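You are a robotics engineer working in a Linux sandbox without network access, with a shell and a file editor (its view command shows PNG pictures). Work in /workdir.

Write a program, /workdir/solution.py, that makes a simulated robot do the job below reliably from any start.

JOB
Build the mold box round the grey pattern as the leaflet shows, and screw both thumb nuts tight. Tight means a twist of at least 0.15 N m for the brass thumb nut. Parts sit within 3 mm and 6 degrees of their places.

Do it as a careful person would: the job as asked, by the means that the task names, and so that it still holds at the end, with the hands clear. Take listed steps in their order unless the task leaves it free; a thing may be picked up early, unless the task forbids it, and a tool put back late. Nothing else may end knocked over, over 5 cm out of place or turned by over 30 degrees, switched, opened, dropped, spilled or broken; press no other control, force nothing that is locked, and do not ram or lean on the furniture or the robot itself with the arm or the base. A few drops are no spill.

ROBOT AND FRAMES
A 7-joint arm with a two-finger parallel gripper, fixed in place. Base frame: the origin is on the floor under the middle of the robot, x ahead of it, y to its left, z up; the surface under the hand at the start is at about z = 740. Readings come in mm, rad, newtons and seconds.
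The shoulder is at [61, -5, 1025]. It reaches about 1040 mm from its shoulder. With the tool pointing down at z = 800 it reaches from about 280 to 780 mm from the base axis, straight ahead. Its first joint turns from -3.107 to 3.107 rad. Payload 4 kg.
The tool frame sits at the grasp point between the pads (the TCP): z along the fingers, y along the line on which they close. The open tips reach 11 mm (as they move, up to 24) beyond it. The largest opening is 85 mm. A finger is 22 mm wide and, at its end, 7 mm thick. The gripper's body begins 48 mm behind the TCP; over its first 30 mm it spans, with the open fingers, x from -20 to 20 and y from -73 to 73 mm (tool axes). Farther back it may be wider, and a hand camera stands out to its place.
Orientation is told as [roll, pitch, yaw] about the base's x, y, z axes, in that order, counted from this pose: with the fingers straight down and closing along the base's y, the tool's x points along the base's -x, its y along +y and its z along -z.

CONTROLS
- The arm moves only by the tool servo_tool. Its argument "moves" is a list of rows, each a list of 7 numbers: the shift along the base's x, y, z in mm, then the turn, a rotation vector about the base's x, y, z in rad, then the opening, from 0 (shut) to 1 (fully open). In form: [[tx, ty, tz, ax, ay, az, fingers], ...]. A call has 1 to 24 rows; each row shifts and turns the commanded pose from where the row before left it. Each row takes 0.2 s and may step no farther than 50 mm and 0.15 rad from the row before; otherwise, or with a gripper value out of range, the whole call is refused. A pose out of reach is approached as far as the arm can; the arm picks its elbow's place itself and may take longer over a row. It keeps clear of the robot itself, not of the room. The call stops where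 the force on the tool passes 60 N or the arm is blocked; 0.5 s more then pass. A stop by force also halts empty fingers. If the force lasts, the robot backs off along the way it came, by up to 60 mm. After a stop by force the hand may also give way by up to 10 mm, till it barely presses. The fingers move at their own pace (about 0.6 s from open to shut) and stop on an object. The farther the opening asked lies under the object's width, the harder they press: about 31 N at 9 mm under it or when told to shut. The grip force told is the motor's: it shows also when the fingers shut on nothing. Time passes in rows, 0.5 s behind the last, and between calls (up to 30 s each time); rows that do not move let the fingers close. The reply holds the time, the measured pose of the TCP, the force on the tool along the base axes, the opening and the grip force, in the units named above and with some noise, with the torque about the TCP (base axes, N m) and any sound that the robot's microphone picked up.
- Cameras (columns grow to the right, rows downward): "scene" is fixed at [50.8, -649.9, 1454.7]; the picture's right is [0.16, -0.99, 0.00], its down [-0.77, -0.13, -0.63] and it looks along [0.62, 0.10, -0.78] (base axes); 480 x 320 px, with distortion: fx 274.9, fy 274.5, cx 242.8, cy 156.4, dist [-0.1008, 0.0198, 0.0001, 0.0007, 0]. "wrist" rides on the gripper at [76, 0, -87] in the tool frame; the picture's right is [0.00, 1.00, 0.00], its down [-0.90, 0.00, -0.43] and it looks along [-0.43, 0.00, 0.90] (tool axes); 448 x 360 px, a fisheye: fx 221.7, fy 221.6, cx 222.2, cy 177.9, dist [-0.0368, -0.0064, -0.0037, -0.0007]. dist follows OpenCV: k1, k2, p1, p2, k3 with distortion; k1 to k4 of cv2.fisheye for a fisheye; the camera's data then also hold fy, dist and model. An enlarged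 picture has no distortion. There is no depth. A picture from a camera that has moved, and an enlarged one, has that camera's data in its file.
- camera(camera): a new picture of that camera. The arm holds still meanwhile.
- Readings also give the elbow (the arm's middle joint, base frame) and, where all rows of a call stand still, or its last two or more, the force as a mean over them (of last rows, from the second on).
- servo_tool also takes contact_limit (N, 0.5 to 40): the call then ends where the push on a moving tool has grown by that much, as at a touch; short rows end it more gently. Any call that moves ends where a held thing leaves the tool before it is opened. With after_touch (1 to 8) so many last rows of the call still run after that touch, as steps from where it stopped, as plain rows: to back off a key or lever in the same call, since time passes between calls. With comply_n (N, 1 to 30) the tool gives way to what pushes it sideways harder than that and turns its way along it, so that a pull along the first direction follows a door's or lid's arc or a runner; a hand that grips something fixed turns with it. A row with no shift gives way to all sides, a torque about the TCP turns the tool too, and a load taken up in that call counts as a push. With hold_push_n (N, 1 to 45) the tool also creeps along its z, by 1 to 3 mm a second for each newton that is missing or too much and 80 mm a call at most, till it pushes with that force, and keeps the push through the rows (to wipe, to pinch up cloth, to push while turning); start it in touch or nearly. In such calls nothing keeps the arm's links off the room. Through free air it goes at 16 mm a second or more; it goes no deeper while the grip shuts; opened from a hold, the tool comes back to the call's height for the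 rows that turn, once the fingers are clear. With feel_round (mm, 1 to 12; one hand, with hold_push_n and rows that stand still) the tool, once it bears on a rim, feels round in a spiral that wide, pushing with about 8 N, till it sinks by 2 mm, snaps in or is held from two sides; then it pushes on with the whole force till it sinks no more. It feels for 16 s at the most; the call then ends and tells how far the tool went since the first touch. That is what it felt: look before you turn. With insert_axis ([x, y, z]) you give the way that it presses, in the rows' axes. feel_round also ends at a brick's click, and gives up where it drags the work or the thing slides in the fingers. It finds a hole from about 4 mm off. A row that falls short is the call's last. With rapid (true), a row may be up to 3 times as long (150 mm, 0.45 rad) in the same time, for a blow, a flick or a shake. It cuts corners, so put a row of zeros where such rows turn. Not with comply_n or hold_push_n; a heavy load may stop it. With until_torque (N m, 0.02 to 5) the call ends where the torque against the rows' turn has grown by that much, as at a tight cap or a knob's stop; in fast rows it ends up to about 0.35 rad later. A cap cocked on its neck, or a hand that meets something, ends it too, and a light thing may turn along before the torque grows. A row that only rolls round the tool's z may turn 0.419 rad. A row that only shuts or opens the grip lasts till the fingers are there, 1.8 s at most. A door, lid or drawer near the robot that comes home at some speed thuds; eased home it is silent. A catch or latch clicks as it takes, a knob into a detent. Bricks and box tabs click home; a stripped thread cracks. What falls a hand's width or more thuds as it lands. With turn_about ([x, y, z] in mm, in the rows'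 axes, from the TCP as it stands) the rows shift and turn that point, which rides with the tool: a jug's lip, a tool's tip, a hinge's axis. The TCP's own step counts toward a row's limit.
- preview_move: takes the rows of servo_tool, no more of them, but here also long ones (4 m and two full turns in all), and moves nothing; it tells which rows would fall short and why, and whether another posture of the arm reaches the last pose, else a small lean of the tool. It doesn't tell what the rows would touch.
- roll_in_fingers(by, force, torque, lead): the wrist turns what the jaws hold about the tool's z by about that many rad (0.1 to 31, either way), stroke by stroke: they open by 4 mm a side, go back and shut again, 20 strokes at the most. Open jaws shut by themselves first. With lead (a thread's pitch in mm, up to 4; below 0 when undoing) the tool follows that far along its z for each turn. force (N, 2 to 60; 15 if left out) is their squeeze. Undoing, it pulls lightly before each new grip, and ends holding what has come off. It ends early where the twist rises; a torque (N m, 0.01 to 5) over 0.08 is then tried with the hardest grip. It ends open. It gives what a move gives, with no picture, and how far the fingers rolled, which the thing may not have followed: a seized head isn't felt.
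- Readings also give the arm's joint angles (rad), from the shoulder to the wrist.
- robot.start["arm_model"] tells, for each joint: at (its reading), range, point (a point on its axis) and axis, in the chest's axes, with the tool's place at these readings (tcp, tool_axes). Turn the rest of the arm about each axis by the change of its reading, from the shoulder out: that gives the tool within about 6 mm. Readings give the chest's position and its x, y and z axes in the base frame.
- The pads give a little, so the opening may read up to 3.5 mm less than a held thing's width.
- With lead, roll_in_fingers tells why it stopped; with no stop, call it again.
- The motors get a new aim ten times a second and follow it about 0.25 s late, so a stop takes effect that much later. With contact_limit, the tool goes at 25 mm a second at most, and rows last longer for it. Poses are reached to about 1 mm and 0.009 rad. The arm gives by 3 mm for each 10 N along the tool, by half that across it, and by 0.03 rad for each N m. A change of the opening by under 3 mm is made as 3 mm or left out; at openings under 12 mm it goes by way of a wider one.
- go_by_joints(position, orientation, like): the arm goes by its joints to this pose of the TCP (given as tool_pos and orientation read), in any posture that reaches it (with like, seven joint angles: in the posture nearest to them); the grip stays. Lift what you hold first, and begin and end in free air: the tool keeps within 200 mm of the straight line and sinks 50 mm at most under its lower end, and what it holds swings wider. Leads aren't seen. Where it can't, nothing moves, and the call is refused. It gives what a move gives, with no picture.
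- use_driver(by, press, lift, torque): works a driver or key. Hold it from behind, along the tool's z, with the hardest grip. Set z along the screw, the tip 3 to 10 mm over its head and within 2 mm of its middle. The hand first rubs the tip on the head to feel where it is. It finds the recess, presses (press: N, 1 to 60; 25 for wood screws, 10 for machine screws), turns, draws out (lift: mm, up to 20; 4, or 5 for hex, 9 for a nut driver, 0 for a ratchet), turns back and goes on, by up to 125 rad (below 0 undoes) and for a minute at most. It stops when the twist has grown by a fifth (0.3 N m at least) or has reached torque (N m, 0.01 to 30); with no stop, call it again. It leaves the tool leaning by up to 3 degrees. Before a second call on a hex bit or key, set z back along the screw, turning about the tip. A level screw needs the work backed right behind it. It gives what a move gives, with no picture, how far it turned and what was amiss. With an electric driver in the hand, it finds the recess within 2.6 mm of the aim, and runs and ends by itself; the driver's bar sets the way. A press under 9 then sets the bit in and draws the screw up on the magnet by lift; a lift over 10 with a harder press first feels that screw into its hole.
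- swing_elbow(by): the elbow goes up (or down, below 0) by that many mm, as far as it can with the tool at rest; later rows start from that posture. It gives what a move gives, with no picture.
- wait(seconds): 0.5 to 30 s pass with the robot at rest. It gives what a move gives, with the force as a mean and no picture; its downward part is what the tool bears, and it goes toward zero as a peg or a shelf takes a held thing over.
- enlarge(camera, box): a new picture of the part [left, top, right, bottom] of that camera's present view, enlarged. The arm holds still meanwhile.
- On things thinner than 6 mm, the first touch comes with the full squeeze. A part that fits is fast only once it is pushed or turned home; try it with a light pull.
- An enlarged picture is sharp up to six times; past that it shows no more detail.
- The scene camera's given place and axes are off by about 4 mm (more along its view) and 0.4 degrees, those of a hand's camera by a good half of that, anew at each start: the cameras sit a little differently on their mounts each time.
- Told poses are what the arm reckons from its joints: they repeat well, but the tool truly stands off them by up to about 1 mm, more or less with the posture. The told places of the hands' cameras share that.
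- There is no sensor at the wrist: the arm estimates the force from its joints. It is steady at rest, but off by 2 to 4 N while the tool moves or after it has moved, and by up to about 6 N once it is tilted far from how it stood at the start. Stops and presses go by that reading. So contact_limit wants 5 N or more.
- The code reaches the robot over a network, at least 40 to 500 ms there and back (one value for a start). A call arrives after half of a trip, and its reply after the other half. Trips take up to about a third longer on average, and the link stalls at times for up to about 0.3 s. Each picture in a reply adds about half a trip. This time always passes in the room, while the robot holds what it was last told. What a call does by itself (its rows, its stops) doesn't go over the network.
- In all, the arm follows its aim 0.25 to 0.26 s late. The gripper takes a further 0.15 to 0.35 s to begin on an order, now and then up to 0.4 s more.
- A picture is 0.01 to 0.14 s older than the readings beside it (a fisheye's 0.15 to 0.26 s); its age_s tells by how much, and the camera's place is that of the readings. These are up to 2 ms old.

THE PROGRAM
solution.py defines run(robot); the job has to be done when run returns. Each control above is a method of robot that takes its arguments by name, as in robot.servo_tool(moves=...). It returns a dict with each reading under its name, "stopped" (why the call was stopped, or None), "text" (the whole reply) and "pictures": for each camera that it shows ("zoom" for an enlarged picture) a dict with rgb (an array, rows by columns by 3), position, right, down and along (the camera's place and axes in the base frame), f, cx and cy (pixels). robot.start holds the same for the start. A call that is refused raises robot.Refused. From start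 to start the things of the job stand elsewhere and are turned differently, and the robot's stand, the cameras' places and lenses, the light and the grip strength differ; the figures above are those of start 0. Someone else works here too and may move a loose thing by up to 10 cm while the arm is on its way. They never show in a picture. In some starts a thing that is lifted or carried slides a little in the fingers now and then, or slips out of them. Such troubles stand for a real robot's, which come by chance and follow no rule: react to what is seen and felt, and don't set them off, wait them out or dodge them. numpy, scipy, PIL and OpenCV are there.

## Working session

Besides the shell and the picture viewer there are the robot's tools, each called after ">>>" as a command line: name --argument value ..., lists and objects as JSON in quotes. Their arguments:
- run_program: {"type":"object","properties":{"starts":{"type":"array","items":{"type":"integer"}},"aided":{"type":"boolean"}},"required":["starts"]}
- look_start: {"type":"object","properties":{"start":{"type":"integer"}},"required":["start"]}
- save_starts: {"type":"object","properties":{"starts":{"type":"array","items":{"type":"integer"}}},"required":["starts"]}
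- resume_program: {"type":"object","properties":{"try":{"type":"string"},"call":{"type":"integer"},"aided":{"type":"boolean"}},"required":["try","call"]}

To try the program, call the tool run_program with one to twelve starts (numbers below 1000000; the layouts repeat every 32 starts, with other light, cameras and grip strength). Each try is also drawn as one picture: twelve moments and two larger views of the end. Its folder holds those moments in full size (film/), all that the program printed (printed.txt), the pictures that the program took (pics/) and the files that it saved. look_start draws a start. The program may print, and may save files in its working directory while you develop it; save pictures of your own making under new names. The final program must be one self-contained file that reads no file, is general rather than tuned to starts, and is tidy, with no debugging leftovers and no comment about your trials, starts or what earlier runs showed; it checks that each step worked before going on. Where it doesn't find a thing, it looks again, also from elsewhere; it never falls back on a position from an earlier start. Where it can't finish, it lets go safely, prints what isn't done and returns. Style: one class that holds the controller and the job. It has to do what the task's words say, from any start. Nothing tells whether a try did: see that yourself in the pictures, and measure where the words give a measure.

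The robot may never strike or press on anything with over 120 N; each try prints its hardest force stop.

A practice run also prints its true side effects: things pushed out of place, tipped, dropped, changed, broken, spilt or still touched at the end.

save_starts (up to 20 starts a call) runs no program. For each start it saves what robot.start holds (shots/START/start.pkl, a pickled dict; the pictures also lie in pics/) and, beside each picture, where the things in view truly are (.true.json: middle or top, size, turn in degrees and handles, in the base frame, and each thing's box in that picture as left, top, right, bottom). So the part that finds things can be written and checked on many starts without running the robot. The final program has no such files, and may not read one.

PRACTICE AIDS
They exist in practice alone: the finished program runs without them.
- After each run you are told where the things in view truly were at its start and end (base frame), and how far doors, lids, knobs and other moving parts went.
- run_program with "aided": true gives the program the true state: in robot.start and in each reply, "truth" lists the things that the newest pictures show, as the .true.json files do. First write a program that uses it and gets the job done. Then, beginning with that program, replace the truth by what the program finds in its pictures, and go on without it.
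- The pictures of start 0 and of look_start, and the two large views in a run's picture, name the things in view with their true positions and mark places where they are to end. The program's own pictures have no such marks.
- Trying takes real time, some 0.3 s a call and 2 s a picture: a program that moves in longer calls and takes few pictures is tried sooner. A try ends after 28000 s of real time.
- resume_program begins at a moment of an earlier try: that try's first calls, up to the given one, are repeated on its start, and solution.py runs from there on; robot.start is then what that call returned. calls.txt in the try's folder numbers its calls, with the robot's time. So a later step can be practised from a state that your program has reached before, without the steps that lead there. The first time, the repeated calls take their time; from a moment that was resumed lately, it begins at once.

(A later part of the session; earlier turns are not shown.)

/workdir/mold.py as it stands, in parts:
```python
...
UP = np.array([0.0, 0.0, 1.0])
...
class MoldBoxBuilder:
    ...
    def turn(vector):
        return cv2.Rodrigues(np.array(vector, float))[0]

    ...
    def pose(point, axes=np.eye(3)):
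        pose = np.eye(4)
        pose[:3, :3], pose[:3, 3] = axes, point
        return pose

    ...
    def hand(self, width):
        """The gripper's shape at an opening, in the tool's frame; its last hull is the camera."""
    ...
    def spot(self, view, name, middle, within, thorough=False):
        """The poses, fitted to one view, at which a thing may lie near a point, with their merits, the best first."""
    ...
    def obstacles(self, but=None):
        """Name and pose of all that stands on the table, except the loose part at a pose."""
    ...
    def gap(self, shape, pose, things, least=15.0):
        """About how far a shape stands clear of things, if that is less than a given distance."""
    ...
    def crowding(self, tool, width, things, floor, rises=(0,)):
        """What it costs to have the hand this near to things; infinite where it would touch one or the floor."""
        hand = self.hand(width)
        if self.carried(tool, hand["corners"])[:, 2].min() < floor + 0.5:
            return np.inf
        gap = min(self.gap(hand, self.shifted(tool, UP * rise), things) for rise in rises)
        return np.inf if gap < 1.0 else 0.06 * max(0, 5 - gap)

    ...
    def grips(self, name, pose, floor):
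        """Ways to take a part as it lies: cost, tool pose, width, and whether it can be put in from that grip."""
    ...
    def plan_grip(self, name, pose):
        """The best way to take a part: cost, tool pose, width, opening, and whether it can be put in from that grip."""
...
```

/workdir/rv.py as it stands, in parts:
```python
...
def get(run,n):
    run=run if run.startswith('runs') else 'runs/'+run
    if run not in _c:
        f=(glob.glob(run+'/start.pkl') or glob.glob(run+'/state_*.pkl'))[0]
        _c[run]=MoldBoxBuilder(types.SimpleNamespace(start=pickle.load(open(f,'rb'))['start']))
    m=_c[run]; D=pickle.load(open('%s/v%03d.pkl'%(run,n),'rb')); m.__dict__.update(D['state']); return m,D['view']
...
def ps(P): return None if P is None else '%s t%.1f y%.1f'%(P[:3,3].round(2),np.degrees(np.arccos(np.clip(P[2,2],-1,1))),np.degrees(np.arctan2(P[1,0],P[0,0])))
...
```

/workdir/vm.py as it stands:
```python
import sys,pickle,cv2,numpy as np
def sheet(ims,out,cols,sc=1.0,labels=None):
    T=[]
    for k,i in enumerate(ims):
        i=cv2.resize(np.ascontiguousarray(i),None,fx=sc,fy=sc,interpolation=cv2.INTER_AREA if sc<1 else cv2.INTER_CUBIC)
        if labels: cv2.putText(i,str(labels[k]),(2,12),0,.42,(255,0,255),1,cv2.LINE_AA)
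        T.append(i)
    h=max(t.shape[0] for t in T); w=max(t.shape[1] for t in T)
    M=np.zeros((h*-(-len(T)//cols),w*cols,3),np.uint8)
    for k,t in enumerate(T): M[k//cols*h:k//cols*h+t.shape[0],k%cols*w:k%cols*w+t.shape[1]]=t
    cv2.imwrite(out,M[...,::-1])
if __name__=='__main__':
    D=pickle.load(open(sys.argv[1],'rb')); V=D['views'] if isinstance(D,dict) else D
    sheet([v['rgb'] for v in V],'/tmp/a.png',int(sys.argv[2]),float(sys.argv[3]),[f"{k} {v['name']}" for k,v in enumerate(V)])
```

```bash
cd /workdir && cat parts/45_insert.py parts/50_job.py; cat tracer.py solution.py
```

```text
    # ------------------------------------------------------------------ putting a part in

    def refit_grip(self):
        """Measures how the part sits in the fingers, in which it may have slid or turned."""
        name, grip = self.held
        view = self.picture(self.carried(self.at @ grip, self.shapes[name]["corners"]), 25)
        pivot = self.pose([0, 0, self.tip(self.width) - 6])
        fits = []
        for x, z, pitch in product((0, 3, -3, 7, -7), (0, 3, 7), (0, 0.07, -0.07, 0.17, -0.17)):
            seed = view["tool"] @ pivot @ self.nudge([x, 0, z, 0, pitch, 0]) @ np.linalg.inv(pivot) @ grip
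            pose, merit = self.fit([view], name, seed, [2, 0.5, 0.8, 0.03, 0.03, 0.01], 1.5, view["tool"][:3, :3])
            gap, angle = self.apart(pose, view["tool"] @ grip)
            fits.append((merit - 0.006 * gap - 0.3 * angle, pose))
        merit, pose = max(fits, key=lambda item: item[0])
        if merit < 0.35:
            raise RuntimeError(f"the {name} is not seen to sit in the fingers as it should")
        self.held = (name, np.linalg.inv(view["tool"]) @ pose)

    def lower(self, goal):
        """Lowers the held part by feel, feeling round where it stands on a rim. Tells whether it went home."""
        for feeling_round in (False, True, True):
            if feeling_round:
                self.take(self.robot.servo_tool(moves=self.rows([self.aim] * 3), hold_push_n=10, feel_round=3,
                                                insert_axis=[0, 0, -1]))
                self.aim = self.at
                self.check_held()
            self.feel(UP * min(goal[2, 3] - 5 - self.aim[2, 3], -3), 8)
            self.check_held()
            if self.at[2, 3] - goal[2, 3] < 1.5:
                return True
        return False

    def insert(self):
        """Carries the held part to the base, puts it into a free seat and lets go."""
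        name = self.held[0]
        entry = PARTS[name]["entry"]
        self.move(self.within_reach(self.shifted(self.aim, UP * 9), 3), 3, 0)
        for _ in range(4):
            cost, _, seat = self.placing(name, self.held[1])
            if cost == np.inf:
                raise RuntimeError(f"the {name} cannot be put in as it is held")

            def goal(rise=0.0):
                return self.shifted(self.base @ seat @ np.linalg.inv(self.held[1]), UP * rise)

            self.travel(self.within_reach(goal(max(self.headroom() - goal()[2, 3], entry + 16)), 5))
            self.refit_grip()
            if not self.refit_base():
                self.find_base(self.base[:3, 3])
                continue
            self.move(self.within_reach(goal(self.aim[2, 3] - goal()[2, 3]), 5), rest=0)
            if not self.follow(self.line(goal(entry + 6), 5), 2, contact_limit=12):
                self.check_held()
                self.loose[name].insert(0, self.base @ seat)
                raise RuntimeError(f"something is in the way of the {name}")
            self.refit_grip()
            if not self.refit_base():
                continue
            self.align(goal(entry + 3))
            if self.lower(goal()):
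                self.let_go()
                return
            self.move(self.shifted(self.at, UP * (goal(entry + 8)[2, 3] - self.at[2, 3])), 4, 0)
        raise RuntimeError(f"the {name} does not go in")

    # ------------------------------------------------------------------ the job

    def seated(self, name, number, pose):
        """Whether a part at this pose sits properly in a seat."""
        off = np.linalg.inv(self.base @ self.seat(name, number)) @ pose
        rises = (self.carried(off, self.shapes[name]["corners"]) - self.shapes[name]["corners"])[:, 2]
        folds = self.shapes[name]["folds"]
        twist = abs(np.sin(folds / 2 * np.arctan2(off[1, 0], off[0, 0])) * 2 / max(folds, 1))
        return (np.linalg.norm(off[:2, 3]) < 2.2 and rises.max() < 2.4 and rises.min() > -3 - THREAD * (name == "nut")
                and off[2, 2] > np.cos(0.08) and twist < 0.08)

    def build_in(self, name):
        """Takes one part of a kind a step on: turns it upright, puts it in, or sees that it sits."""
        pose, views = self.find(name)
        for number in self.missing(name):
            if self.seated(name, number, pose):
                self.built[name, number] = np.linalg.inv(self.base) @ self.loose[name].pop(0)
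                return
        if name == "pattern":
            pose = self.along_its_number(pose, views)
        cost, *way = self.plan_grip(name, pose)
        if cost == np.inf:
            self.draw_out(name, pose)
            return
        self.pick(name, pose, views, *way[:3])
        if way[3]:
            self.insert()
        else:
            self.set_down()

    def tighten(self, number):
        """Screws a nut that sits on its stud down on the bar."""
        height = self.built["nut", number][2, 3] + PARTS["nut"]["waist"] - 5 + self.tip(28)

        def goal(rise=0.0):
            stud = self.carried(self.base, np.r_[self.seat("nut", number)[:2, 3], height + rise])
            return self.upright(stud, 4.45)

        self.opening = 38 / 85
        self.travel(goal(30))
        if not self.refit_base():
            self.find_base(self.base[:3, 3])
            raise RuntimeError("the base is no longer where it was")
        self.align(goal(16))
        if self.feel(-UP * 16, 8):
            raise RuntimeError("the fingers met something on their way to the nut")
        for _ in range(6):
            self.take(self.robot.roll_in_fingers(by=31, force=15, torque=TWIST, lead=1))
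            self.aim, self.opening = self.at, self.width / 85
            if "twist" in self.reply["text"]:
                break
        self.move(self.backed(self.aim, 25), 8, 0)
        seat = self.built.pop(("nut", number))
        seen = self.examine("nut", self.base @ self.shifted(self.seat("nut", number), -UP * THREAD))
        self.built["nut", number] = np.linalg.inv(self.base) @ seen[0] if seen else seat
        if not seen:
            raise RuntimeError("the nut is not on its stud")
        self.tight.add(number)

    def recover(self):
        """Frees the hand after something went wrong: what it holds is set down."""
        self.aim = self.at
        if self.held:
            self.set_down()
        else:
            self.fingers(max(self.width + 9, 20))
            self.follow(self.line(self.backed(self.aim, 30), 10))

    def keep_trying(self, step, done, tries):
        """Runs a step until it is done, recovering from what goes wrong."""
        for _ in range(tries):
            if done():
                return
            try:
                step()
            except RuntimeError as trouble:
                print(f"{trouble}; trying again")
                self.recover()
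        if not done():
            raise RuntimeError("too much went wrong")

    def run(self):
        self.keep_trying(self.calibrate, lambda: self.cast.any(), 3)
        self.keep_trying(lambda: self.survey(PARTS), lambda: self.board is not None, 3)
        for name in PARTS:
            self.keep_trying(lambda: self.build_in(name), lambda: not self.missing(name), 16)
            if name == "nut":
                for number in range(2):
                    self.keep_trying(lambda: self.tighten(number), lambda: number in self.tight, 4)
        self.travel(self.upright(self.base[:3, 3] + UP * 200, np.pi))


def run(robot):
    MoldBoxBuilder(robot).run()
"""dev only: logging subclass"""
import sys,time,pickle,copy,traceback,types; sys.path.insert(0,'/workdir')
import numpy as np, cv2
np.set_printoptions(precision=2,suppress=True,linewidth=220)
SKIP=('log','robot','shapes','hands','reply','ups','T')
def make(Base):
  class T(Base):
    def __init__(s,robot,resume=None):
        s.log=open('log.txt','w',buffering=1); s.nv=0; s.calls=0; s.T=robot.start.get('truth'); s.fits=[]
        outer=s
        if resume: D=pickle.load(open(resume,'rb'))
        class R:
            def __getattr__(_,k):
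                if k=='start' and resume: return D['start']
                f=getattr(robot,k)
                if not callable(f) or k=='Refused': return f
                def g(**kw):
                    outer.calls+=1; r=f(**kw)
                    if k=='enlarge': outer.T=r.get('truth')
                    if k=='preview_move' and r.get('every row is in reach'): pass
                    elif k=='servo_tool' and r.get('stopped') and 'feel_round' not in kw:
                        outer.p('  stop',r['stopped'][8:60] if 'as was asked' not in r['stopped'] else 'touch',r.get('tool_pos'),r.get('force'))
                    elif k not in('servo_tool','enlarge') or 'feel_round' in kw or 'out of reach' in r['text']:
                        outer.p('  <%s>'%k,[l[:170] for l in r['text'].split('\n') if l and not l.startswith(('t:','force','ft_t','mean f','tool_pos','orient','joint','elbow','chest','grip_'))],r.get('tool_pos'))
                    return r
                return g
        super().__init__(R())
        pickle.dump(dict(start=s.robot.start),open('start.pkl','wb'))
        if resume:
            s.__dict__.update(D['state']); s.take(robot.start)
    def p(s,*a): print('%4d %4.0f'%(s.calls,getattr(s,'reply',{}).get('t',0)),*a,file=s.log)
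    def ps(s,P):
        if P is None: return None
        return '%s t%.1f y%.1f'%(P[:3,3].round(1),np.degrees(np.arccos(np.clip(P[2,2],-1,1))),np.degrees(np.arctan2(P[1,0],P[0,0])))
    def err(s,n,P,axes=None):
        c=[t for t in s.T or [] if all(w in t['name'] for w in n.split())]
        if not c: return ''
        t=min(c,key=lambda t:np.linalg.norm(t['centre']-P[:3,3])); e=P[:3,3]-t['centre']+[0,0,24*(n=='base')]
        f=360/(s.shapes[n]['folds'] or 1e9)
        return 'ERR %s y%.1f tilt %s'%(e if axes is None else e@axes,(np.degrees(np.arctan2(P[1,0],P[0,0]))-t['yaw']+f/2)%f-f/2,t['tilt'])
    def picture(s,*a):
        v=super().picture(*a); s.nv+=1; v['id']=s.nv
        pickle.dump(dict(view=dict(v,truth=s.T),state=s.state()),open('v%03d.pkl'%s.nv,'wb')); return v
    def state(s): return copy.deepcopy({k:getattr(s,k) for k in s.__dict__ if k not in SKIP})
    def snap(s,tag):
        pickle.dump(dict(state=s.state(),start=s.robot.start),open('state_%d_%s.pkl'%(s.calls,tag.replace(' ','_')),'wb'))
    def find_base(s,a): super().find_base(a); s.p('find_base',a.round(),s.ps(s.base))
    def calibrate(s): super().calibrate(); s.p('calibrated',s.ps(s.base),'table %.2f'%s.table,s.mount*[1,1,1,1e3,1e3,1e3],s.cast,s.err('base',s.base))
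    def survey(s,*a): super().survey(*a); s.p('survey',{k:[P[:2,3].round().astype(int).tolist() for P in v[:3]] for k,v in s.loose.items()})
    def build_in(s,n): s.snap(n); s.p('=== build',n,time.strftime('%H:%M:%S')); super().build_in(n)
    def tighten(s,n): s.snap('tighten%d'%n); s.p('=== tighten',n); super().tighten(n)
    def examine(s,n,g):
        t=time.process_time(); r=super().examine(n,g); t='%.0fs'%(time.process_time()-t)
        if not r: s.p('examine FAILED',n,s.nv,g[:3,3].round(),'%.2f'%max(s.fits[-8:]),t)
        else: s.p('examine',n,[v['id'] for v in r[1]],'onbase '+s.ps(np.linalg.inv(s.base)@r[0]) if s.over_base(r[0][:3,3]) else s.ps(r[0]),'%.2f'%s.fit(r[1],n,r[0],[.01]*3+[1e-4]*3)[1],s.err(n,r[0]),t)
        return r
    def plan_grip(s,n,P):
        t=time.process_time(); r=super().plan_grip(n,P)
        if r[0]==np.inf: s.p('plan NONE',s.ps(P)); return r
        g=np.linalg.inv(r[1])@P
        s.p('plan %.2f'%r[0],s.ps(r[1]),'roll %.2f str %.0f'%(s.roll(r[1]),s.stretch(r[1])),r[2],r[3],bool(r[4]),'grip',s.ps(g),'%.1fs'%(time.process_time()-t)); return r
    def pick(s,*a): r=super().pick(*a); s.p('picked w',s.width,s.ps(s.held[1])); return r
    def fit(s,*a,**k): r=super().fit(*a,**k); s.fits.append(r[1]); del s.fits[:-80]; return r
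    def refit_grip(s):
        try: super().refit_grip()
        finally: s.p('grip',s.nv,s.held[1][:3,3],'ax',s.held[1][:2,2].round(3)*1000,'%.2f'%max(s.fits[-75:]),s.err(s.held[0],s.at@s.held[1],s.at[:3,:3]))
    def refit_base(s): r=super().refit_base(); s.p('base',s.nv,s.base[:2,3].round(2),'%.2f'%np.degrees(np.arctan2(s.base[1,0],s.base[0,0])),'%.2f'%max(s.fits[-3:]),s.err('base',s.base,s.at[:3,:3])); return r
    def align(s,g): c=s.calls; super().align(g); s.p('align',(s.calls-c)//2,(s.at-g)[:3,3],'%.1f mrad'%(1e3*s.apart(s.at,g)[1]),'roll %.2f str %.0f'%(s.roll(g),s.stretch(g)))
    def lower(s,g): s.p('goal',g[:3,3]); r=super().lower(g); s.p('lower',r,(s.at-g)[:3,3]); return r
    def choose_rest(s,*a): t=time.process_time(); r=super().choose_rest(*a); s.p('rest at',s.ps(r),'%.1fs'%(time.process_time()-t)); return r
    def draw_out(s,n,P): s.p('draw_out',n); super().draw_out(n,P); s.p('drawn to',s.ps(s.loose[n][0]))
    def recover(s): s.p('!!! recover',sys.exc_info()[1]); super().recover()
  return T
import sys; sys.path.insert(0,'/workdir')
from mold import MoldBoxBuilder
import tracer
def run(robot):
    tracer.make(MoldBoxBuilder)(robot).run()
```

```bash
cd /workdir && ls runs runs/013_start8 | head -80; cut -c1-230 runs/013_start8/log.txt | grep -n "" | sed -n '60,140p'
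```

```text
runs:
002_start0
003_start0
004_start0
005_start0
006_start0
007_start9
008_start9
009_start9
010_start2
010_start8
011_start0
011_start1
011_start11
011_start3
011_start36
011_start37
011_start38
011_start7
012_start1
012_start4
012_start5
012_start9
013_start2
013_start4
013_start5
013_start8
013_start9

runs/013_start8:
calls.txt
film
film.png
log.txt
pics
printed.txt
solution.py
start.pkl
state_1009_nut.pkl
state_1083_nut.pkl
state_1156_nut.pkl
state_117_blue_wall.pkl
state_122_blue_wall.pkl
state_1234_nut.pkl
state_147_blue_wall.pkl
state_152_orange_wall.pkl
state_184_orange_wall.pkl
state_189_orange_wall.pkl
state_219_orange_wall.pkl
state_225_bar.pkl
state_23_pattern.pkl
state_254_bar.pkl
state_259_nut.pkl
state_288_nut.pkl
state_293_nut.pkl
state_375_nut.pkl
state_448_nut.pkl
state_517_nut.pkl
state_52_pattern.pkl
state_578_nut.pkl
state_648_nut.pkl
state_718_nut.pkl
state_787_nut.pkl
state_84_pattern.pkl
state_860_nut.pkl
state_89_blue_wall.pkl
state_935_nut.pkl
v001.pkl
v002.pkl
v003.pkl
v004.pkl
v005.pkl
v006.pkl
v007.pkl
v008.pkl
v009.pkl
v010.pkl
v011.pkl
v012.pkl
v013.pkl
60: 145  270 lower True [ 0.32  0.1  -0.86]
61: 147  274 === build blue wall 23:03:42
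62: 150  277 base 47 [ 426.46 -470.72] 44.64 0.70 ERR [-0.44  0.42  0.49] y-0.4 tilt 0
63: 152  279 examine blue wall [46, 48] onbase [ -0.4 -37.5  16.9] t0.1 y-180.0 0.73 ERR [-0.43  0.29 -1.62] y-0.4 tilt 0 1s
64: 152  279 === build orange wall 23:03:47
65: 156  288 examine orange wall [49, 50] [ 337.6 -599.3  770.5] t0.3 y135.0 0.68 ERR [-0.43  0.7  -0.48] y0.0 tilt 0 1s
66: 156  288 plan 0.07 [ 337.5 -599.4  802.8] t179.7 y-45.0 roll 3.50 str -68 5 18 True grip [ 0.  -0.  32.3] t180.0 y-180.0 0.0s
67: 162  299 picked w 4.8 [ 0.3 -0.  32.8] t179.9 y179.7
68: 165  303 grip 52 [-0.16 -0.04 32.81] ax [2. 0.] 0.45 ERR [-1.28 -0.44  1.12] y0.3 tilt 0
69: 166  303 base 53 [ 426.84 -470.43] 44.69 0.75 ERR [-0.52 -0.28  0.49] y-0.3 tilt 0
70: 169  308 grip 54 [-0.07 -0.08 32.67] ax [-1.  1.] 0.48 ERR [-0.91  0.37  1.07] y0.2 tilt 0
71: 170  308 base 55 [ 426.82 -470.69] 44.69 0.74 ERR [-0.35 -0.09  0.48] y-0.3 tilt 0
72: 178  319 align 4 [ 0.19  0.11 -0.08] 4.2 mrad roll 3.33 str -114
73: 178  319 goal [ 397.71 -499.61  815.18]
74: 181  326   <servo_tool> ['the tool went since the first touch: [0.2, 0.2, -1.4]'] [397.4, -498.7, 814.9]
75: 182  343   stop touch [397.5, -498.7, 815.2] [1.4, -1.2, -0.1]
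76: 182  344 lower True [-0.21  0.91  0.02]
77: 184  347 === build orange wall 23:05:01
78: 187  350 base 57 [ 426.39 -470.78] 44.52 0.79 ERR [-0.52 -0.37  0.5 ] y-0.5 tilt 0
79: 189  356 examine orange wall [56, 58] onbase [-41.    0.6  17.7] t0.2 y89.6 0.58 ERR [-0.25 -0.11 -0.81] y0.2 tilt 0 1s
80: 189  356 === build orange wall 23:05:06
81: 193  365 examine orange wall [59, 60] [ 293.8 -643.1  771.7] t0.1 y134.9 0.66 ERR [-0.23 -0.12  0.69] y-0.1 tilt 0 1s
82: 193  365 plan 0.07 [ 293.8 -643.1  804. ] t179.9 y-45.1 roll 3.58 str -45 5 18 True grip [ 0.  -0.  32.3] t180.0 y180.0 0.0s
83: 199  376 picked w 4.8 [ 0.2  0.  31.4] t179.1 y179.7
84: 202  382 grip 62 [ 0.15  0.1  31.79] ax [-24.  -6.] 0.48 ERR [-0.53  0.09 -0.3 ] y0.0 tilt 1
85: 203  382 base 63 [ 426.4  -470.46] 44.50 0.76 ERR [-0.79  0.06  0.51] y-0.5 tilt 0
86: 206  387 grip 64 [-0.03  0.05 32.09] ax [-20.  -1.] 0.54 ERR [-0.66  0.1  -0.31] y0.0 tilt 1
87: 207  387 base 65 [ 426.5  -470.81] 44.47 0.76 ERR [-0.47  0.23  0.5 ] y-0.5 tilt 0
88: 215  398 align 4 [-0.24 -0.44 -0.3 ] 4.5 mrad roll 3.19 str -117
89: 215  398 goal [ 456.24 -442.56  814.6 ]
90: 217  404   stop touch [456.0, -442.8, 815.4] [1.2, 0.5, 1.5]
91: 217  405 lower True [-0.24 -0.24  0.8 ]
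92: 219  408 === build orange wall 23:05:44
93: 222  412 base 67 [ 426.36 -470.93] 44.55 0.71 ERR [-0.56 -0.32  0.49] y-0.4 tilt 0
94: 225  419 examine orange wall [66, 68] onbase [40.6 -0.4 17.9] t0.4 y90.0 0.63 ERR [-0.41  0.32 -0.61] y-0.5 tilt 0 1s
95: 225  419 === build bar 23:05:50
96: 229  426 examine bar [69, 70] [ 514.1 -556.9  753.8] t0.1 y45.0 0.55 ERR [-0.9   0.06 -0.23] y0.0 tilt 0 1s
97: 229  426 plan 0.09 [ 514.1 -556.9  774.4] t179.9 y-135.0 roll 1.67 str -15 24 37 True grip [ 0.   0.  20.6] t180.0 y-180.0 0.1s
98: 235  439 picked w 24.0 [ 0.6 -0.  20.6] t179.9 y-180.0
99: 238  444 grip 72 [-0.05 -0.07 20.93] ax [-3. -2.] 0.65 ERR [-0.53  0.54  0.93] y0.5 tilt 0
100: 239  444 base 73 [ 426.82 -470.45] 44.54 0.92 ERR [-0.26  0.51  0.49] y-0.5 tilt 0
101: 242  449 grip 74 [-0.06 -0.05 21.05] ax [-1.  1.] 0.65 ERR [-0.54  0.28  1.25] y0.5 tilt 0
102: 243  449 base 75 [ 426.76 -470.71] 44.51 0.92 ERR [-0.04  0.37  0.48] y-0.5 tilt 0
103: 251  460 align 4 [-0.29 -0.27 -0.27] 5.4 mrad roll 1.69 str -122
104: 251  460 goal [ 426.69 -470.73  830.97]
105: 252  460   stop touch [426.9, -471.1, 831.6] [0.3, 0.0, 0.6]
106: 252  465 lower True [ 0.21 -0.37  0.63]
107: 254  467 === build bar 23:06:24
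108: 257  469 base 77 [ 426.47 -470.89] 44.52 0.56 ERR [0.15 0.53 0.48] y0.5 tilt 0
109: 259  474 examine bar [76, 78] onbase [-0.7 -0.1 45. ] t0.8 y-0.3 0.45 ERR [-0.99  0.53 -0.51] y0.2 tilt 0 1s
110: 259  474 === build nut 23:06:29
111: 263  482 examine nut [79, 80] [ 298.6 -426.2  756.6] t0.5 y0.4 0.80 ERR [-0.41 -0.19  0.59] y-0.0 tilt 0 1s
112: 263  482 plan 0.02 [ 298.8 -426.1  776.9] t179.5 y-44.6 roll 3.42 str -242 28 41 True grip [ 0.   0.  20.3] t180.0 y-45.0 0.1s
113: 269  494 picked w 27.2 [ 0.8 -0.  20.5] t179.8 y-45.1
114: 272  498 grip 82 [ 0.71  0.   20.49] ax [ 8. 10.] 0.80 ERR [ 0.29  0.65 -0.21] y0.0 tilt 1
115: 273  498 base 83 [ 426.54 -470.92] 44.41 0.71 ERR [-0.38  0.27  0.49] y0.4 tilt 0
116: 276  503 grip 84 [ 0.82 -0.   20.37] ax [ 6. 12.] 0.83 ERR [-0.14 -0.16 -0.34] y0.0 tilt 0
117: 277  503 base 85 [ 426.47 -470.96] 44.51 0.75 ERR [-0.4   0.34  0.49] y0.5 tilt 0
118: 285  514 align 4 [ 0.06  0.35 -0.18] 2.7 mrad roll 3.13 str -128
119: 285  514 goal [ 477.34 -419.65  848.88]
120: 286  516 lower True [ 0.16  0.25 -0.08]
121: 288  520 === build nut 23:07:07
122: 291  521 base 87 [ 426.3 -470.7] 44.48 0.71 ERR [-0.73  0.25  0.48] y0.5 tilt 0
123: 293  526 examine nut [86, 88] onbase [72.1 -0.2 64.2] t0.3 y-44.8 0.72 ERR [-0.1  -0.29  0.69] y0.0 tilt 0 1s
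124: 293  526 === build nut 23:07:11
125: 297  534 examine nut [89, 90] [ 174.4 -517.5  754. ] t90.0 y42.4 0.80 ERR [-0.64  0.48  0.02] y-0.0 tilt 90 1s
126: 298  534   <preview_move> ['every row is in reach'] None
127: 299  534   <preview_move> ['every row is in reach'] None
128: 300  534   <preview_move> ['every row is in reach'] None
129: 301  534   <preview_move> ['every row is in reach'] None
130: 302  534   <preview_move> ['every row is in reach'] None
131: 302  534 plan 6.14 [ 173.8 -514.7  770.8] t175.0 y-47.6 roll 3.62 str -218 28 41 False grip [ 2.5  0.  16.8] t90.0 y-90.0 0.4s
132: 308  546 picked w 26.9 [ 2.8  0.  17.1] t90.0 y-90.1
133: 309  546   <preview_move> ['every row is in reach'] None
134: 310  546   <preview_move> ['every row is in reach'] None
135: 311  546   <preview_move> ['every row is in reach'] None
136: 312  546   <preview_move> ['every row is in reach'] None
137: 312  546 plan 6.01 [ 174.5 -493.7  770.4] t180.0 y-47.6 roll 3.65 str -225 28 41 False grip [ 2.5  0.  16.8] t90.0 y-90.0 0.3s
138: 313  546   <preview_move> ['every row is in reach'] None
139: 314  546   <preview_move> ['every row is in reach'] None
140: 315  546   <preview_move> ['every row is in reach'] None
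```

```bash
cd /workdir && cut -c1-230 runs/013_start4/log.txt | tail -32; cat ed.py rv.py
```

```text
 186  308 base 66 [  70.17 -637.92] -0.07 0.81 ERR [-0.08 -0.17  0.28] y-0.1 tilt 0
 189  313 grip 67 [-0.09  0.12 32.72] ax [-0. -3.] 0.75 ERR [-0.39  1.09  0.12] y0.1 tilt 0
 190  313 base 68 [  69.83 -638.01] -0.05 0.81 ERR [0.01 0.17 0.28] y-0.1 tilt 0
 192  317 align 1 [-0.05  0.06 -0.34] 2.9 mrad roll 3.19 str -80
 192  317 goal [  28.85 -638.06  815.44]
 194  322   stop touch [28.8, -637.9, 815.4] [-0.3, -1.7, 1.9]
 194  324 lower True [-0.05  0.16 -0.04]
 196  327 === build orange wall 23:04:14
 199  330 base 70 [  69.95 -638.14] -0.11 0.75 ERR [ 0.1  -0.11  0.28] y-0.1 tilt 0
 201  336 examine orange wall [69, 71] onbase [-40.9  -0.2  17.6] t0.4 y90.1 0.54 ERR [-0.   -0.22 -0.7 ] y-0.0 tilt 0 1s
 201  336 === build orange wall 23:04:19
 205  344 examine orange wall [72, 73] [-147.3 -663.   771.8] t0.2 y89.9 0.72 ERR [-0.34  0.04  0.83] y-0.1 tilt 0 1s
 205  344 plan 0.07 [-147.5 -662.9  804.1] t179.8 y-90.1 roll 3.45 str -35 5 18 True grip [ 0.  -0.  32.3] t180.0 y-180.0 0.0s
 211  355 picked w 5.1 [-1.2  0.  31.3] t179.7 y-179.8
 214  360 grip 75 [-1.8   0.12 34.34] ax [-54.  -1.] 0.71 ERR [-0.62  0.95 -1.26] y0.1 tilt 0
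 215  360 base 76 [  69.62 -637.99] -0.14 0.87 ERR [-0.02  0.38  0.28] y-0.1 tilt 0
 218  365 grip 77 [-1.62  0.08 36.91] ax [8. 1.] 0.75 ERR [-0.97  0.36  1.22] y0.1 tilt 3
 219  365 base 78 [  69.68 -638.03] -0.12 0.82 ERR [0.05 0.32 0.28] y-0.1 tilt 0
 227  376 align 4 [ 0.21 -0.07  0.27] 6.2 mrad roll 3.06 str -79
 227  376 goal [ 110.79 -639.43  819.63]
 229  381   stop touch [110.8, -638.8, 821.0] [-1.8, -0.9, -0.2]
 229  383 lower True [0.01 0.63 1.37]
 231  385 === build orange wall 23:05:01
 234  388 base 80 [  69.9  -638.12] -0.14 0.81 ERR [ 0.15 -0.06  0.28] y-0.1 tilt 0
 236  394 examine orange wall [79, 81] onbase [41.   0.2 17.7] t0.1 y90.0 0.76 ERR [-0.12 -0.01 -0.63] y-0.1 tilt 0 1s
 236  394 === build bar 23:05:06
 240  401 examine bar [82, 83] [  98.6 -775.6  754. ] t4.4 y19.8 0.73 ERR [-0.37  0.38 -0.04] y-0.2 tilt 0 1s
 240  401 plan 4.46 [  99.  -771.6  779.2] t170.9 y-160.7 roll 1.85 str -9 24 37 False grip [-0.   0.  25.6] t166.8 y-179.9 0.1s
 246  411 picked w 24.3 [-2.2 -0.  25.1] t166.8 y-179.8
 246  411 rest at None 0.0s
 246  411 !!! recover there is no room to set the bar down
 246  411 rest at None 0.0s
def sub(f,*pairs):
    f='/workdir/parts/'+f if '/' not in f else f
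    s=open(f).read()
    for a,b in zip(pairs[::2],pairs[1::2]):
        assert a in s,(f,a); s=s.replace(a,b)
    open(f,'w').write(s)
def cut(f,a,b,new):
    f='/workdir/parts/'+f
    s=open(f).read(); i=s.index(a); j=s.index(b,i+1) if b else len(s)
    open(f,'w').write(s[:i]+new+s[j:])
"""dev: restore a logged view"""
import pickle,glob,types,sys
from mold import *
from vm import sheet
from dev import draw
np.set_printoptions(precision=2,suppress=True,linewidth=200)
_c={}
def get(run,n):
    run=run if run.startswith('runs') else 'runs/'+run
    if run not in _c:
        f=(glob.glob(run+'/start.pkl') or glob.glob(run+'/state_*.pkl'))[0]
        _c[run]=MoldBoxBuilder(types.SimpleNamespace(start=pickle.load(open(f,'rb'))['start']))
    m=_c[run]; D=pickle.load(open('%s/v%03d.pkl'%(run,n),'rb')); m.__dict__.update(D['state']); return m,D['view']
def over(m,v,sc=1,extra=()):
    items=[(n,p,m.screens(v,n,p)) for n,p in m.fixed_things()+list(extra)]
    if v['held']: items.append((v['held'][0],v['tool']@v['held'][1],m.screens(v,v['held'][0],v['tool']@v['held'][1])))
    return draw(m,v,items,sc)
def ps(P): return None if P is None else '%s t%.1f y%.1f'%(P[:3,3].round(2),np.degrees(np.arccos(np.clip(P[2,2],-1,1))),np.degrees(np.arctan2(P[1,0],P[0,0])))
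if __name__=='__main__':
    run=sys.argv[1]; ims=[]; L=[]
    for a in sys.argv[4:]:
        m,v=get(run,int(a.rstrip('r'))); ims.append(v['rgb'] if a.endswith('r') else over(m,v)); L.append(a)
    sheet(ims,'/tmp/a.png',int(sys.argv[2]),float(sys.argv[3]),L)
```

```bash
cd /workdir && grep -v preview_move runs/013_start8/log.txt | cut -c1-200 | sed -n '124,175p'; grep -v preview_move runs/013_start8/log.txt | grep -E "examine|picked|rest at" | tail -30 | cut -c1-160
```

```text
 293  526 === build nut 23:07:11
 297  534 examine nut [89, 90] [ 174.4 -517.5  754. ] t90.0 y42.4 0.80 ERR [-0.64  0.48  0.02] y-0.0 tilt 90 1s
 302  534 plan 6.14 [ 173.8 -514.7  770.8] t175.0 y-47.6 roll 3.62 str -218 28 41 False grip [ 2.5  0.  16.8] t90.0 y-90.0 0.4s
 308  546 picked w 26.9 [ 2.8  0.  17.1] t90.0 y-90.1
 312  546 plan 6.01 [ 174.5 -493.7  770.4] t180.0 y-47.6 roll 3.65 str -225 28 41 False grip [ 2.5  0.  16.8] t90.0 y-90.0 0.3s
 316  546 plan 6.14 [ 152.  -512.8  769.8] t165.0 y-92.6 roll 3.07 str -224 28 41 False grip [ 2.5  0.  16.8] t90.0 y-90.0 0.3s
 321  546 plan 6.16 [ 169.7 -495.2  770.4] t180.0 y-2.6 roll 4.45 str -225 28 41 False grip [ 6.5 -0.  16.8] t90.0 y-90.0 0.4s
 325  546 plan 6.01 [ 214.5 -553.7  779.4] t180.0 y-47.6 roll 3.61 str -157 28 41 False grip [ 2.5  0.  16.8] t90.0 y-90.0 0.3s
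 331  546 plan 6.04 [ 158.  -493.8  770.4] t180.0 y-137.6 roll 2.12 str -229 28 41 False grip [ 2.5  0.  16.8] t90.0 y-90.0 0.4s
 335  546 plan 6.01 [ 114.5 -533.7  770.4] t180.0 y-47.6 roll 3.78 str -196 28 41 False grip [ 2.5  0.  16.8] t90.0 y-90.0 0.3s
 339  546 plan 6.01 [ 216.3 -553.   779.4] t180.0 y-92.6 roll 2.82 str -157 28 41 False grip [ 2.5  0.  16.8] t90.0 y-90.0 0.3s
 345  546 plan 6.04 [ 198.  -553.8  779.4] t180.0 y-137.6 roll 2.07 str -161 28 41 False grip [ 2.5  0.  16.8] t90.0 y-90.0 0.4s
 348  546 plan 6.01 [ 196.3 -453.   770.4] t180.0 y-92.6 roll 2.80 str -259 28 41 False grip [ 2.5  0.  16.8] t90.0 y-90.0 0.3s
 350  546 plan 6.04 [ 213.7 -555.4  779.4] t180.0 y-2.6 roll 4.40 str -155 28 41 False grip [ 2.5  0.  16.8] t90.0 y-90.0 0.4s
 352  546 plan 6.04 [ 154.4 -497.2  770.4] t180.0 y-137.6 roll 2.12 str -226 28 41 False grip [-2.5  0.  16.8] t90.0 y90.0 0.3s
 356  546 plan 6.00 [ 254.5 -493.7  779.4] t180.0 y-47.6 roll 3.51 str -201 28 41 False grip [ 2.5  0.  16.8] t90.0 y-90.0 0.3s
 358  546 plan 6.04 [ 158.7 -495.6  770.4] t180.0 y-2.6 roll 4.47 str -227 28 41 False grip [-2.5  0.  16.8] t90.0 y90.0 0.3s
 362  546 plan 6.01 [ 114.5 -453.7  770.4] t180.0 y-47.6 roll 3.76 str -275 28 41 False grip [ 2.5  0.  16.8] t90.0 y-90.0 0.3s
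 366  546 plan 6.05 [ 113.7 -535.4  770.4] t180.0 y-2.6 roll 4.57 str -194 28 41 False grip [ 2.5  0.  16.8] t90.0 y-90.0 0.3s
 369  546 plan 6.00 [ 214.5 -433.7  770.4] t180.0 y-47.6 roll 3.54 str -272 28 41 False grip [ 2.5  0.  16.8] t90.0 y-90.0 0.3s
 369  546 rest at [ 256.2 -495.5  762.6] t90.0 y42.4 6.3s
 371  570 grip 92 [ 2.35  0.02 17.06] ax [-1000.     3.] 0.45 ERR [0.13 0.25 0.06] y-0.0 tilt 90
 373  573   stop touch [255.9, -492.2, 779.6] [0.6, 1.4, 1.6]
 375  579 === build nut 23:08:04
 379  585 examine nut [93, 94] [ 256.5 -494.5  763.6] t90.3 y42.1 0.64 ERR [-0.46  0.52  0.6 ] y-0.0 tilt 90 1s
 384  585 plan 6.05 [ 255.7 -491.8  780.4] t175.9 y-48.2 roll 3.45 str -210 28 41 False grip [ 2.5  0.  16.8] t90.0 y-90.0 0.3s
 390  599 picked w 27.2 [ 2.8  0.  17.4] t89.7 y-90.3
 394  599 plan 6.00 [ 256.2 -490.7  779.4] t180.0 y-48.2 roll 3.49 str -203 28 41 False grip [ 2.5  0.  16.8] t90.0 y-90.0 0.3s
 398  599 plan 6.01 [ 258.  -490.1  779.4] t180.0 y-93.2 roll 2.70 str -203 28 41 False grip [ 2.5 -0.  16.8] t90.0 y-90.0 0.3s
 404  599 plan 6.03 [ 255.3 -492.4  779.4] t180.0 y-3.2 roll 4.28 str -202 28 41 False grip [ 2.5  0.  16.8] t90.0 y-90.0 0.3s
 408  599 plan 6.05 [ 259.7 -490.9  779.4] t180.0 y-138.2 roll 1.91 str -201 28 41 False grip [ 2.5  0.  16.8] t90.0 y-90.0 0.4s
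 408  599 plan 6.05 [ 256.  -494.2  779.4] t180.0 y-138.2 roll 1.92 str -200 28 41 False grip [-2.5  0.  16.8] t90.0 y90.0 0.3s
 408  599 plan 6.03 [ 260.3 -492.7  779.4] t180.0 y-3.2 roll 4.27 str -199 28 41 False grip [-2.5  0.  16.8] t90.0 y90.0 0.3s
 412  599 plan 6.00 [ 316.2 -450.7  779.4] t180.0 y-48.2 roll 3.35 str -213 28 41 False grip [ 2.5  0.  16.8] t90.0 y-90.0 0.3s
 415  599 plan 6.00 [ 216.2 -430.7  770.4] t180.0 y-48.2 roll 3.52 str -274 28 41 False grip [ 2.5 -0.  16.8] t90.0 y-90.0 0.3s
 419  599 plan 6.00 [ 216.2 -550.7  779.4] t180.0 y-48.2 roll 3.60 str -159 28 41 False grip [ 2.5 -0.  16.8] t90.0 y-90.0 0.3s
 423  599 plan 6.01 [ 176.2 -490.7  770.4] t180.0 y-48.2 roll 3.64 str -228 28 41 False grip [ 2.5  0.  16.8] t90.0 y-90.0 0.3s
 427  599 plan 6.01 [ 218.  -550.1  779.4] t180.0 y-93.2 roll 2.81 str -159 28 41 False grip [ 2.5  0.  16.8] t90.0 y-90.0 0.3s
 430  599 plan 6.01 [ 198.  -450.1  770.4] t180.0 y-93.2 roll 2.79 str -261 28 41 False grip [ 2.5  0.  16.8] t90.0 y-90.0 0.3s
 435  599 plan 6.04 [ 215.3 -432.4  770.4] t180.0 y-3.2 roll 4.31 str -272 28 41 False grip [ 2.5  0.  16.8] t90.0 y-90.0 0.3s
 440  599 plan 6.04 [ 215.3 -552.4  779.4] t180.0 y-3.2 roll 4.38 str -158 28 41 False grip [ 2.5  0.  16.8] t90.0 y-90.0 0.4s
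 443  599 plan 6.14 [ 253.6 -409.8  769.8] t165.0 y-93.2 roll 2.81 str -312 28 41 False grip [ 2.5 -0.  16.8] t90.0 y-90.0 0.3s
 444  599 plan 6.01 [ 277.7 -495.1  779.4] t180.0 y-93.2 roll 2.67 str -191 28 41 False grip [-2.5  0.  16.8] t90.0 y90.0 0.2s
 444  599 rest at [ 317.8 -452.6  762.6] t90.0 y41.8 6.2s
 446  621   stop touch [316.5, -448.4, 781.0] [-0.7, 0.6, 0.5]
 448  626 === build nut 23:08:45
 453  634 examine nut [96, 97] [ 320.5 -448.6  764. ] t90.1 y41.8 0.69 ERR [-0.52  0.45  0.95] y-0.0 tilt 90 1s
 458  634 plan 6.02 [ 319.  -446.5  780.8] t179.2 y-48.2 roll 3.34 str -216 28 41 False grip [ 2.5 -0.  16.8] t90.0 y-90.0 0.3s
 464  647 picked w 27.5 [ 2.   0.  16.6] t89.7 y-90.5
 468  647 plan 6.00 [ 319.3 -447.   779.4] t180.0 y-48.2 roll 3.34 str -214 28 41 False grip [ 2.5 -0.  16.8] t90.0 y-90.0 0.3s
 472  647 plan 6.02 [ 321.1 -426.4  779.4] t180.0 y-93.2 roll 2.54 str -231 28 41 False grip [ 2.5 -0.  16.8] t90.0 y-90.0 0.3s
 478  647 plan 6.03 [ 318.5 -428.7  779.4] t180.0 y-3.2 roll 4.11 str -230 28 41 False grip [ 2.5 -0.  16.8] t90.0 y-90.0 0.4s
 582  730 examine nut [104, 105] [ 290.9 -460.3  763.2] t90.1 y41.5 0.66 ERR [-0.1   0.69  0.15] y0.0 tilt 90 1s
 593  744 picked w 27.2 [ 2.1  0.  18. ] t89.6 y-90.5
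 644  744 rest at [ 291.3 -460.7  762.6] t90.0 y41.4 6.8s
 652  775 examine nut [107, 108] [ 291.3 -461.6  763.8] t90.0 y41.5 0.66 ERR [-0.73  0.39  0.82] y-0.0 tilt 90 2s
 663  789 picked w 26.9 [ 1.9  0.  16.9] t90.0 y-90.0
 714  789 rest at [ 291.3 -461.6  762.5] t90.0 y41.5 6.9s
 722  820 examine nut [110, 111] [ 291.8 -462.1  763.4] t90.1 y41.5 0.68 ERR [-0.16 -0.15  0.39] y-0.0 tilt 90 2s
 732  834 picked w 27.2 [ 1.1  0.  16.3] t89.9 y-90.3
 783  834 rest at [ 290.9 -462.5  762.5] t90.0 y41.5 6.3s
 791  864 examine nut [113, 114] [ 291.8 -462.2  763.8] t90.2 y41.7 0.68 ERR [-0.2  -0.19  0.8 ] y-0.0 tilt 90 2s
 802  878 picked w 27.5 [ 2.3  0.  16.6] t89.8 y-90.0
 856  878 rest at [ 291.3 -462.6  762.5] t90.0 y41.6 7.2s
 864  910 examine nut [116, 117] [ 295.  -459.8  762.8] t90.2 y41.7 0.67 ERR [-0.04  0.2  -0.18] y-0.0 tilt 90 2s
 875  925 picked w 27.2 [ 2.1  0.  17.6] t89.8 y-90.1
 931  925 rest at [ 294.9 -459.4  762.6] t90.0 y41.5 7.2s
 939  957 examine nut [119, 120] [ 294.6 -460.6  764.5] t89.8 y41.4 0.66 ERR [-0.4   0.41  1.46] y0.0 tilt 90 2s
 950  972 picked w 27.2 [ 3.  0. 18.] t89.8 y-89.9
1005  972 rest at [ 294.  -460.7  762.5] t90.0 y41.6 7.1s
1013 1004 examine nut [122, 123] [ 295.3 -459.3  764.1] t89.8 y41.5 0.67 ERR [0.32 0.74 1.05] y0.0 tilt 90 1s
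1023 1018 picked w 27.2 [ 2.7  0.  15.7] t90.1 y-89.8
1079 1018 rest at [ 294.7 -459.1  762.5] t90.0 y41.6 6.2s
1087 1049 examine nut [125, 126] [ 296.1 -458.1  763.8] t90.1 y41.8 0.66 ERR [ 0.09 -0.12  0.82] y0.0 tilt 90 1s
1097 1062 picked w 27.5 [ 3.  -0.  16.4] t90.0 y-89.8
1152 1062 rest at [ 296.3 -457.6  762.5] t90.0 y41.7 6.1s
1160 1094 examine nut [128, 129] [ 299.9 -453.8  763.5] t89.9 y41.6 0.66 ERR [-0.08  0.16  0.45] y-0.0 tilt 90 2s
1171 1108 picked w 27.2 [ 2.8  0.  17.4] t89.9 y-89.9
1228 1108 rest at [ 261.4 -392.4  753.6] t90.0 y41.7 7.2s
1238 1148 examine nut [132, 133] [ 262.3 -391.4  755. ] t89.9 y41.6 0.84 ERR [-0.65 -0.41  1.04] y0.0 tilt 90 1s
1246 1160 picked w 28.2 [ 2.5 -0.  16.6] t89.9 y-89.7
1298 1160 rest at [ 264.3 -389.1  753.6] t90.0 y41.8 6.1s
```

View /workdir/runs/013_start4/film.png

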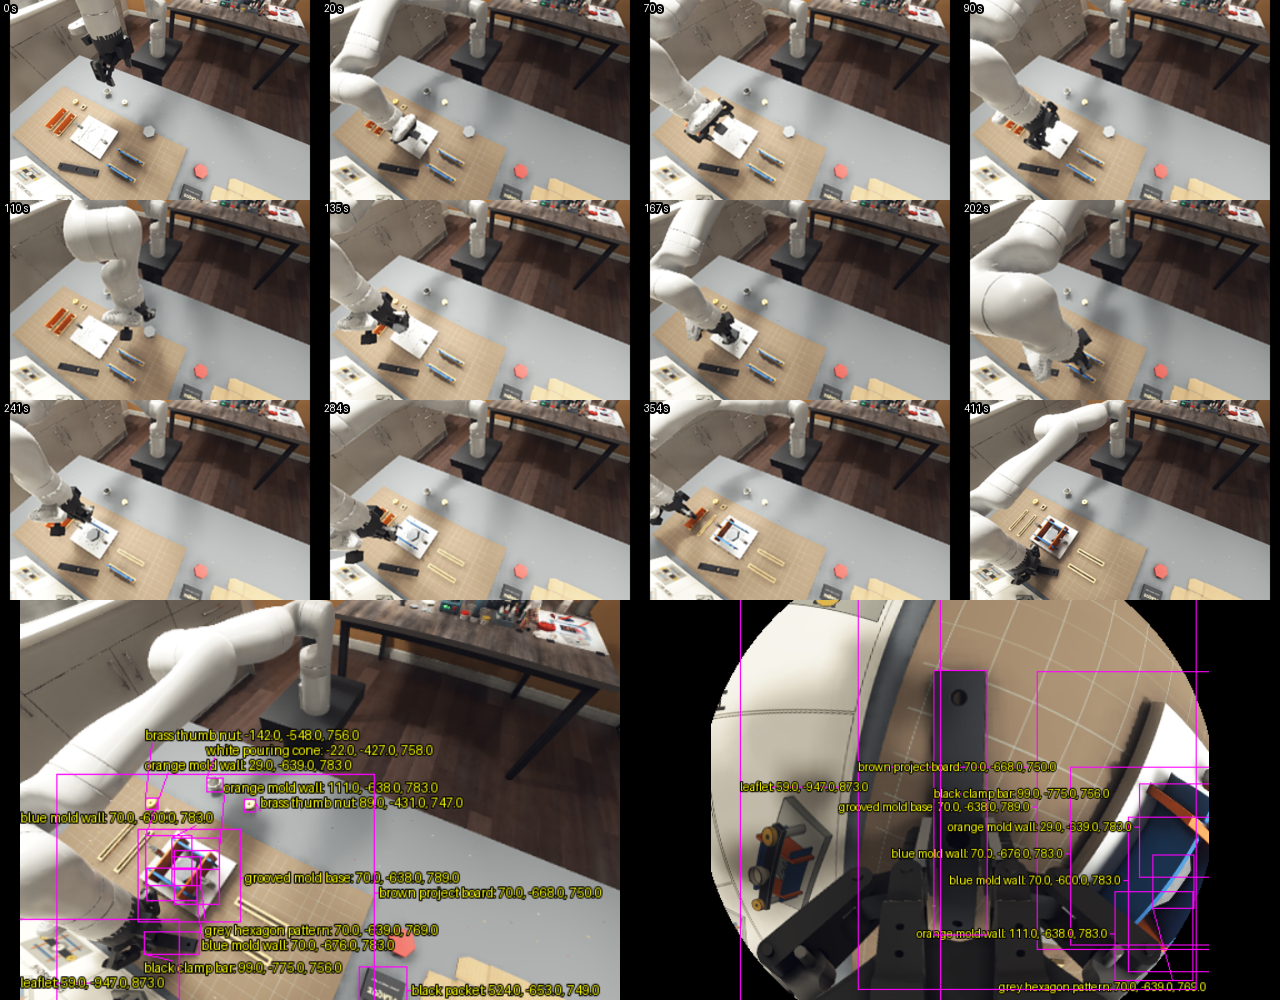

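```bash
cd /workdir && cat > t16.py <<'E'
from rv import *
m,v=get('013_start8',94)
m.within_the_arms_means=lambda t:True
m.reply=dict(m.reply) if hasattr(m,'reply') else m.robot.start
_,v1=get('013_start8',93); m,v=get('013_start8',94)
g=m.loose['nut']; print([ps(p) for p in g], m.arm_length,m.hand_length,m.shoulder)
seeds=m.spot(v,'nut',np.array([256.5,-494.5,763]),27,True); pose=seeds[0][0]; print(ps(pose),pose[:3,2])
for sw in np.arange(0,360,45):
    P=m.pose(pose[:3,3],m.turn(UP*np.radians(sw))@pose[:3,:3])
    G=[g for g in m.grips('nut',P,749) if g[3]]
    things=m.obstacles(P)
    out=[]
    for c,t,w,d in sorted(G,key=lambda g:g[0])[:400]:
        cr=m.crowding(t,w+7,things,749); gp=m.gap(m.hand(w+7),t,[('nut',P)])
        out.append((c,cr,gp))
    print(sw,P[:3,2],len(G),sum(o[1]<np.inf for o in out),sum(o[1]<np.inf and o[2]>.5 for o in out), m.plan_grip('nut',P)[0])
E
OMP_NUM_THREADS=1 python t16.py
```

```text
['[ 410.32 -519.69  779.01] t93.2 y-43.3', '[ 795.91 -247.22  752.69] t95.5 y-67.0'] 735.1773252329227 309.50016155084637 [  60.     0.  1024.7]
[ 256.6  -494.21  763.98] t90.1 y41.9 [-0.67  0.75 -0.  ]
0 [-0.67  0.75 -0.  ] 40 38 38 1.3929942621842542
45 [-1.    0.06 -0.  ] 40 38 38 1.2918600309624635
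90 [-0.75 -0.67 -0.  ] 0 0 0 6.10103471096599
135 [-0.06 -1.   -0.  ] 0 0 0 4.601128935380531
180 [ 0.67 -0.75 -0.  ] 0 0 0 4.6397884222269745
225 [ 1.   -0.06 -0.  ] 0 0 0 6.075091331415534
270 [ 0.75  0.67 -0.  ] 40 13 13 1.465428631857759
315 [ 0.06  1.   -0.  ] 40 38 38 1.3127578947328322
```

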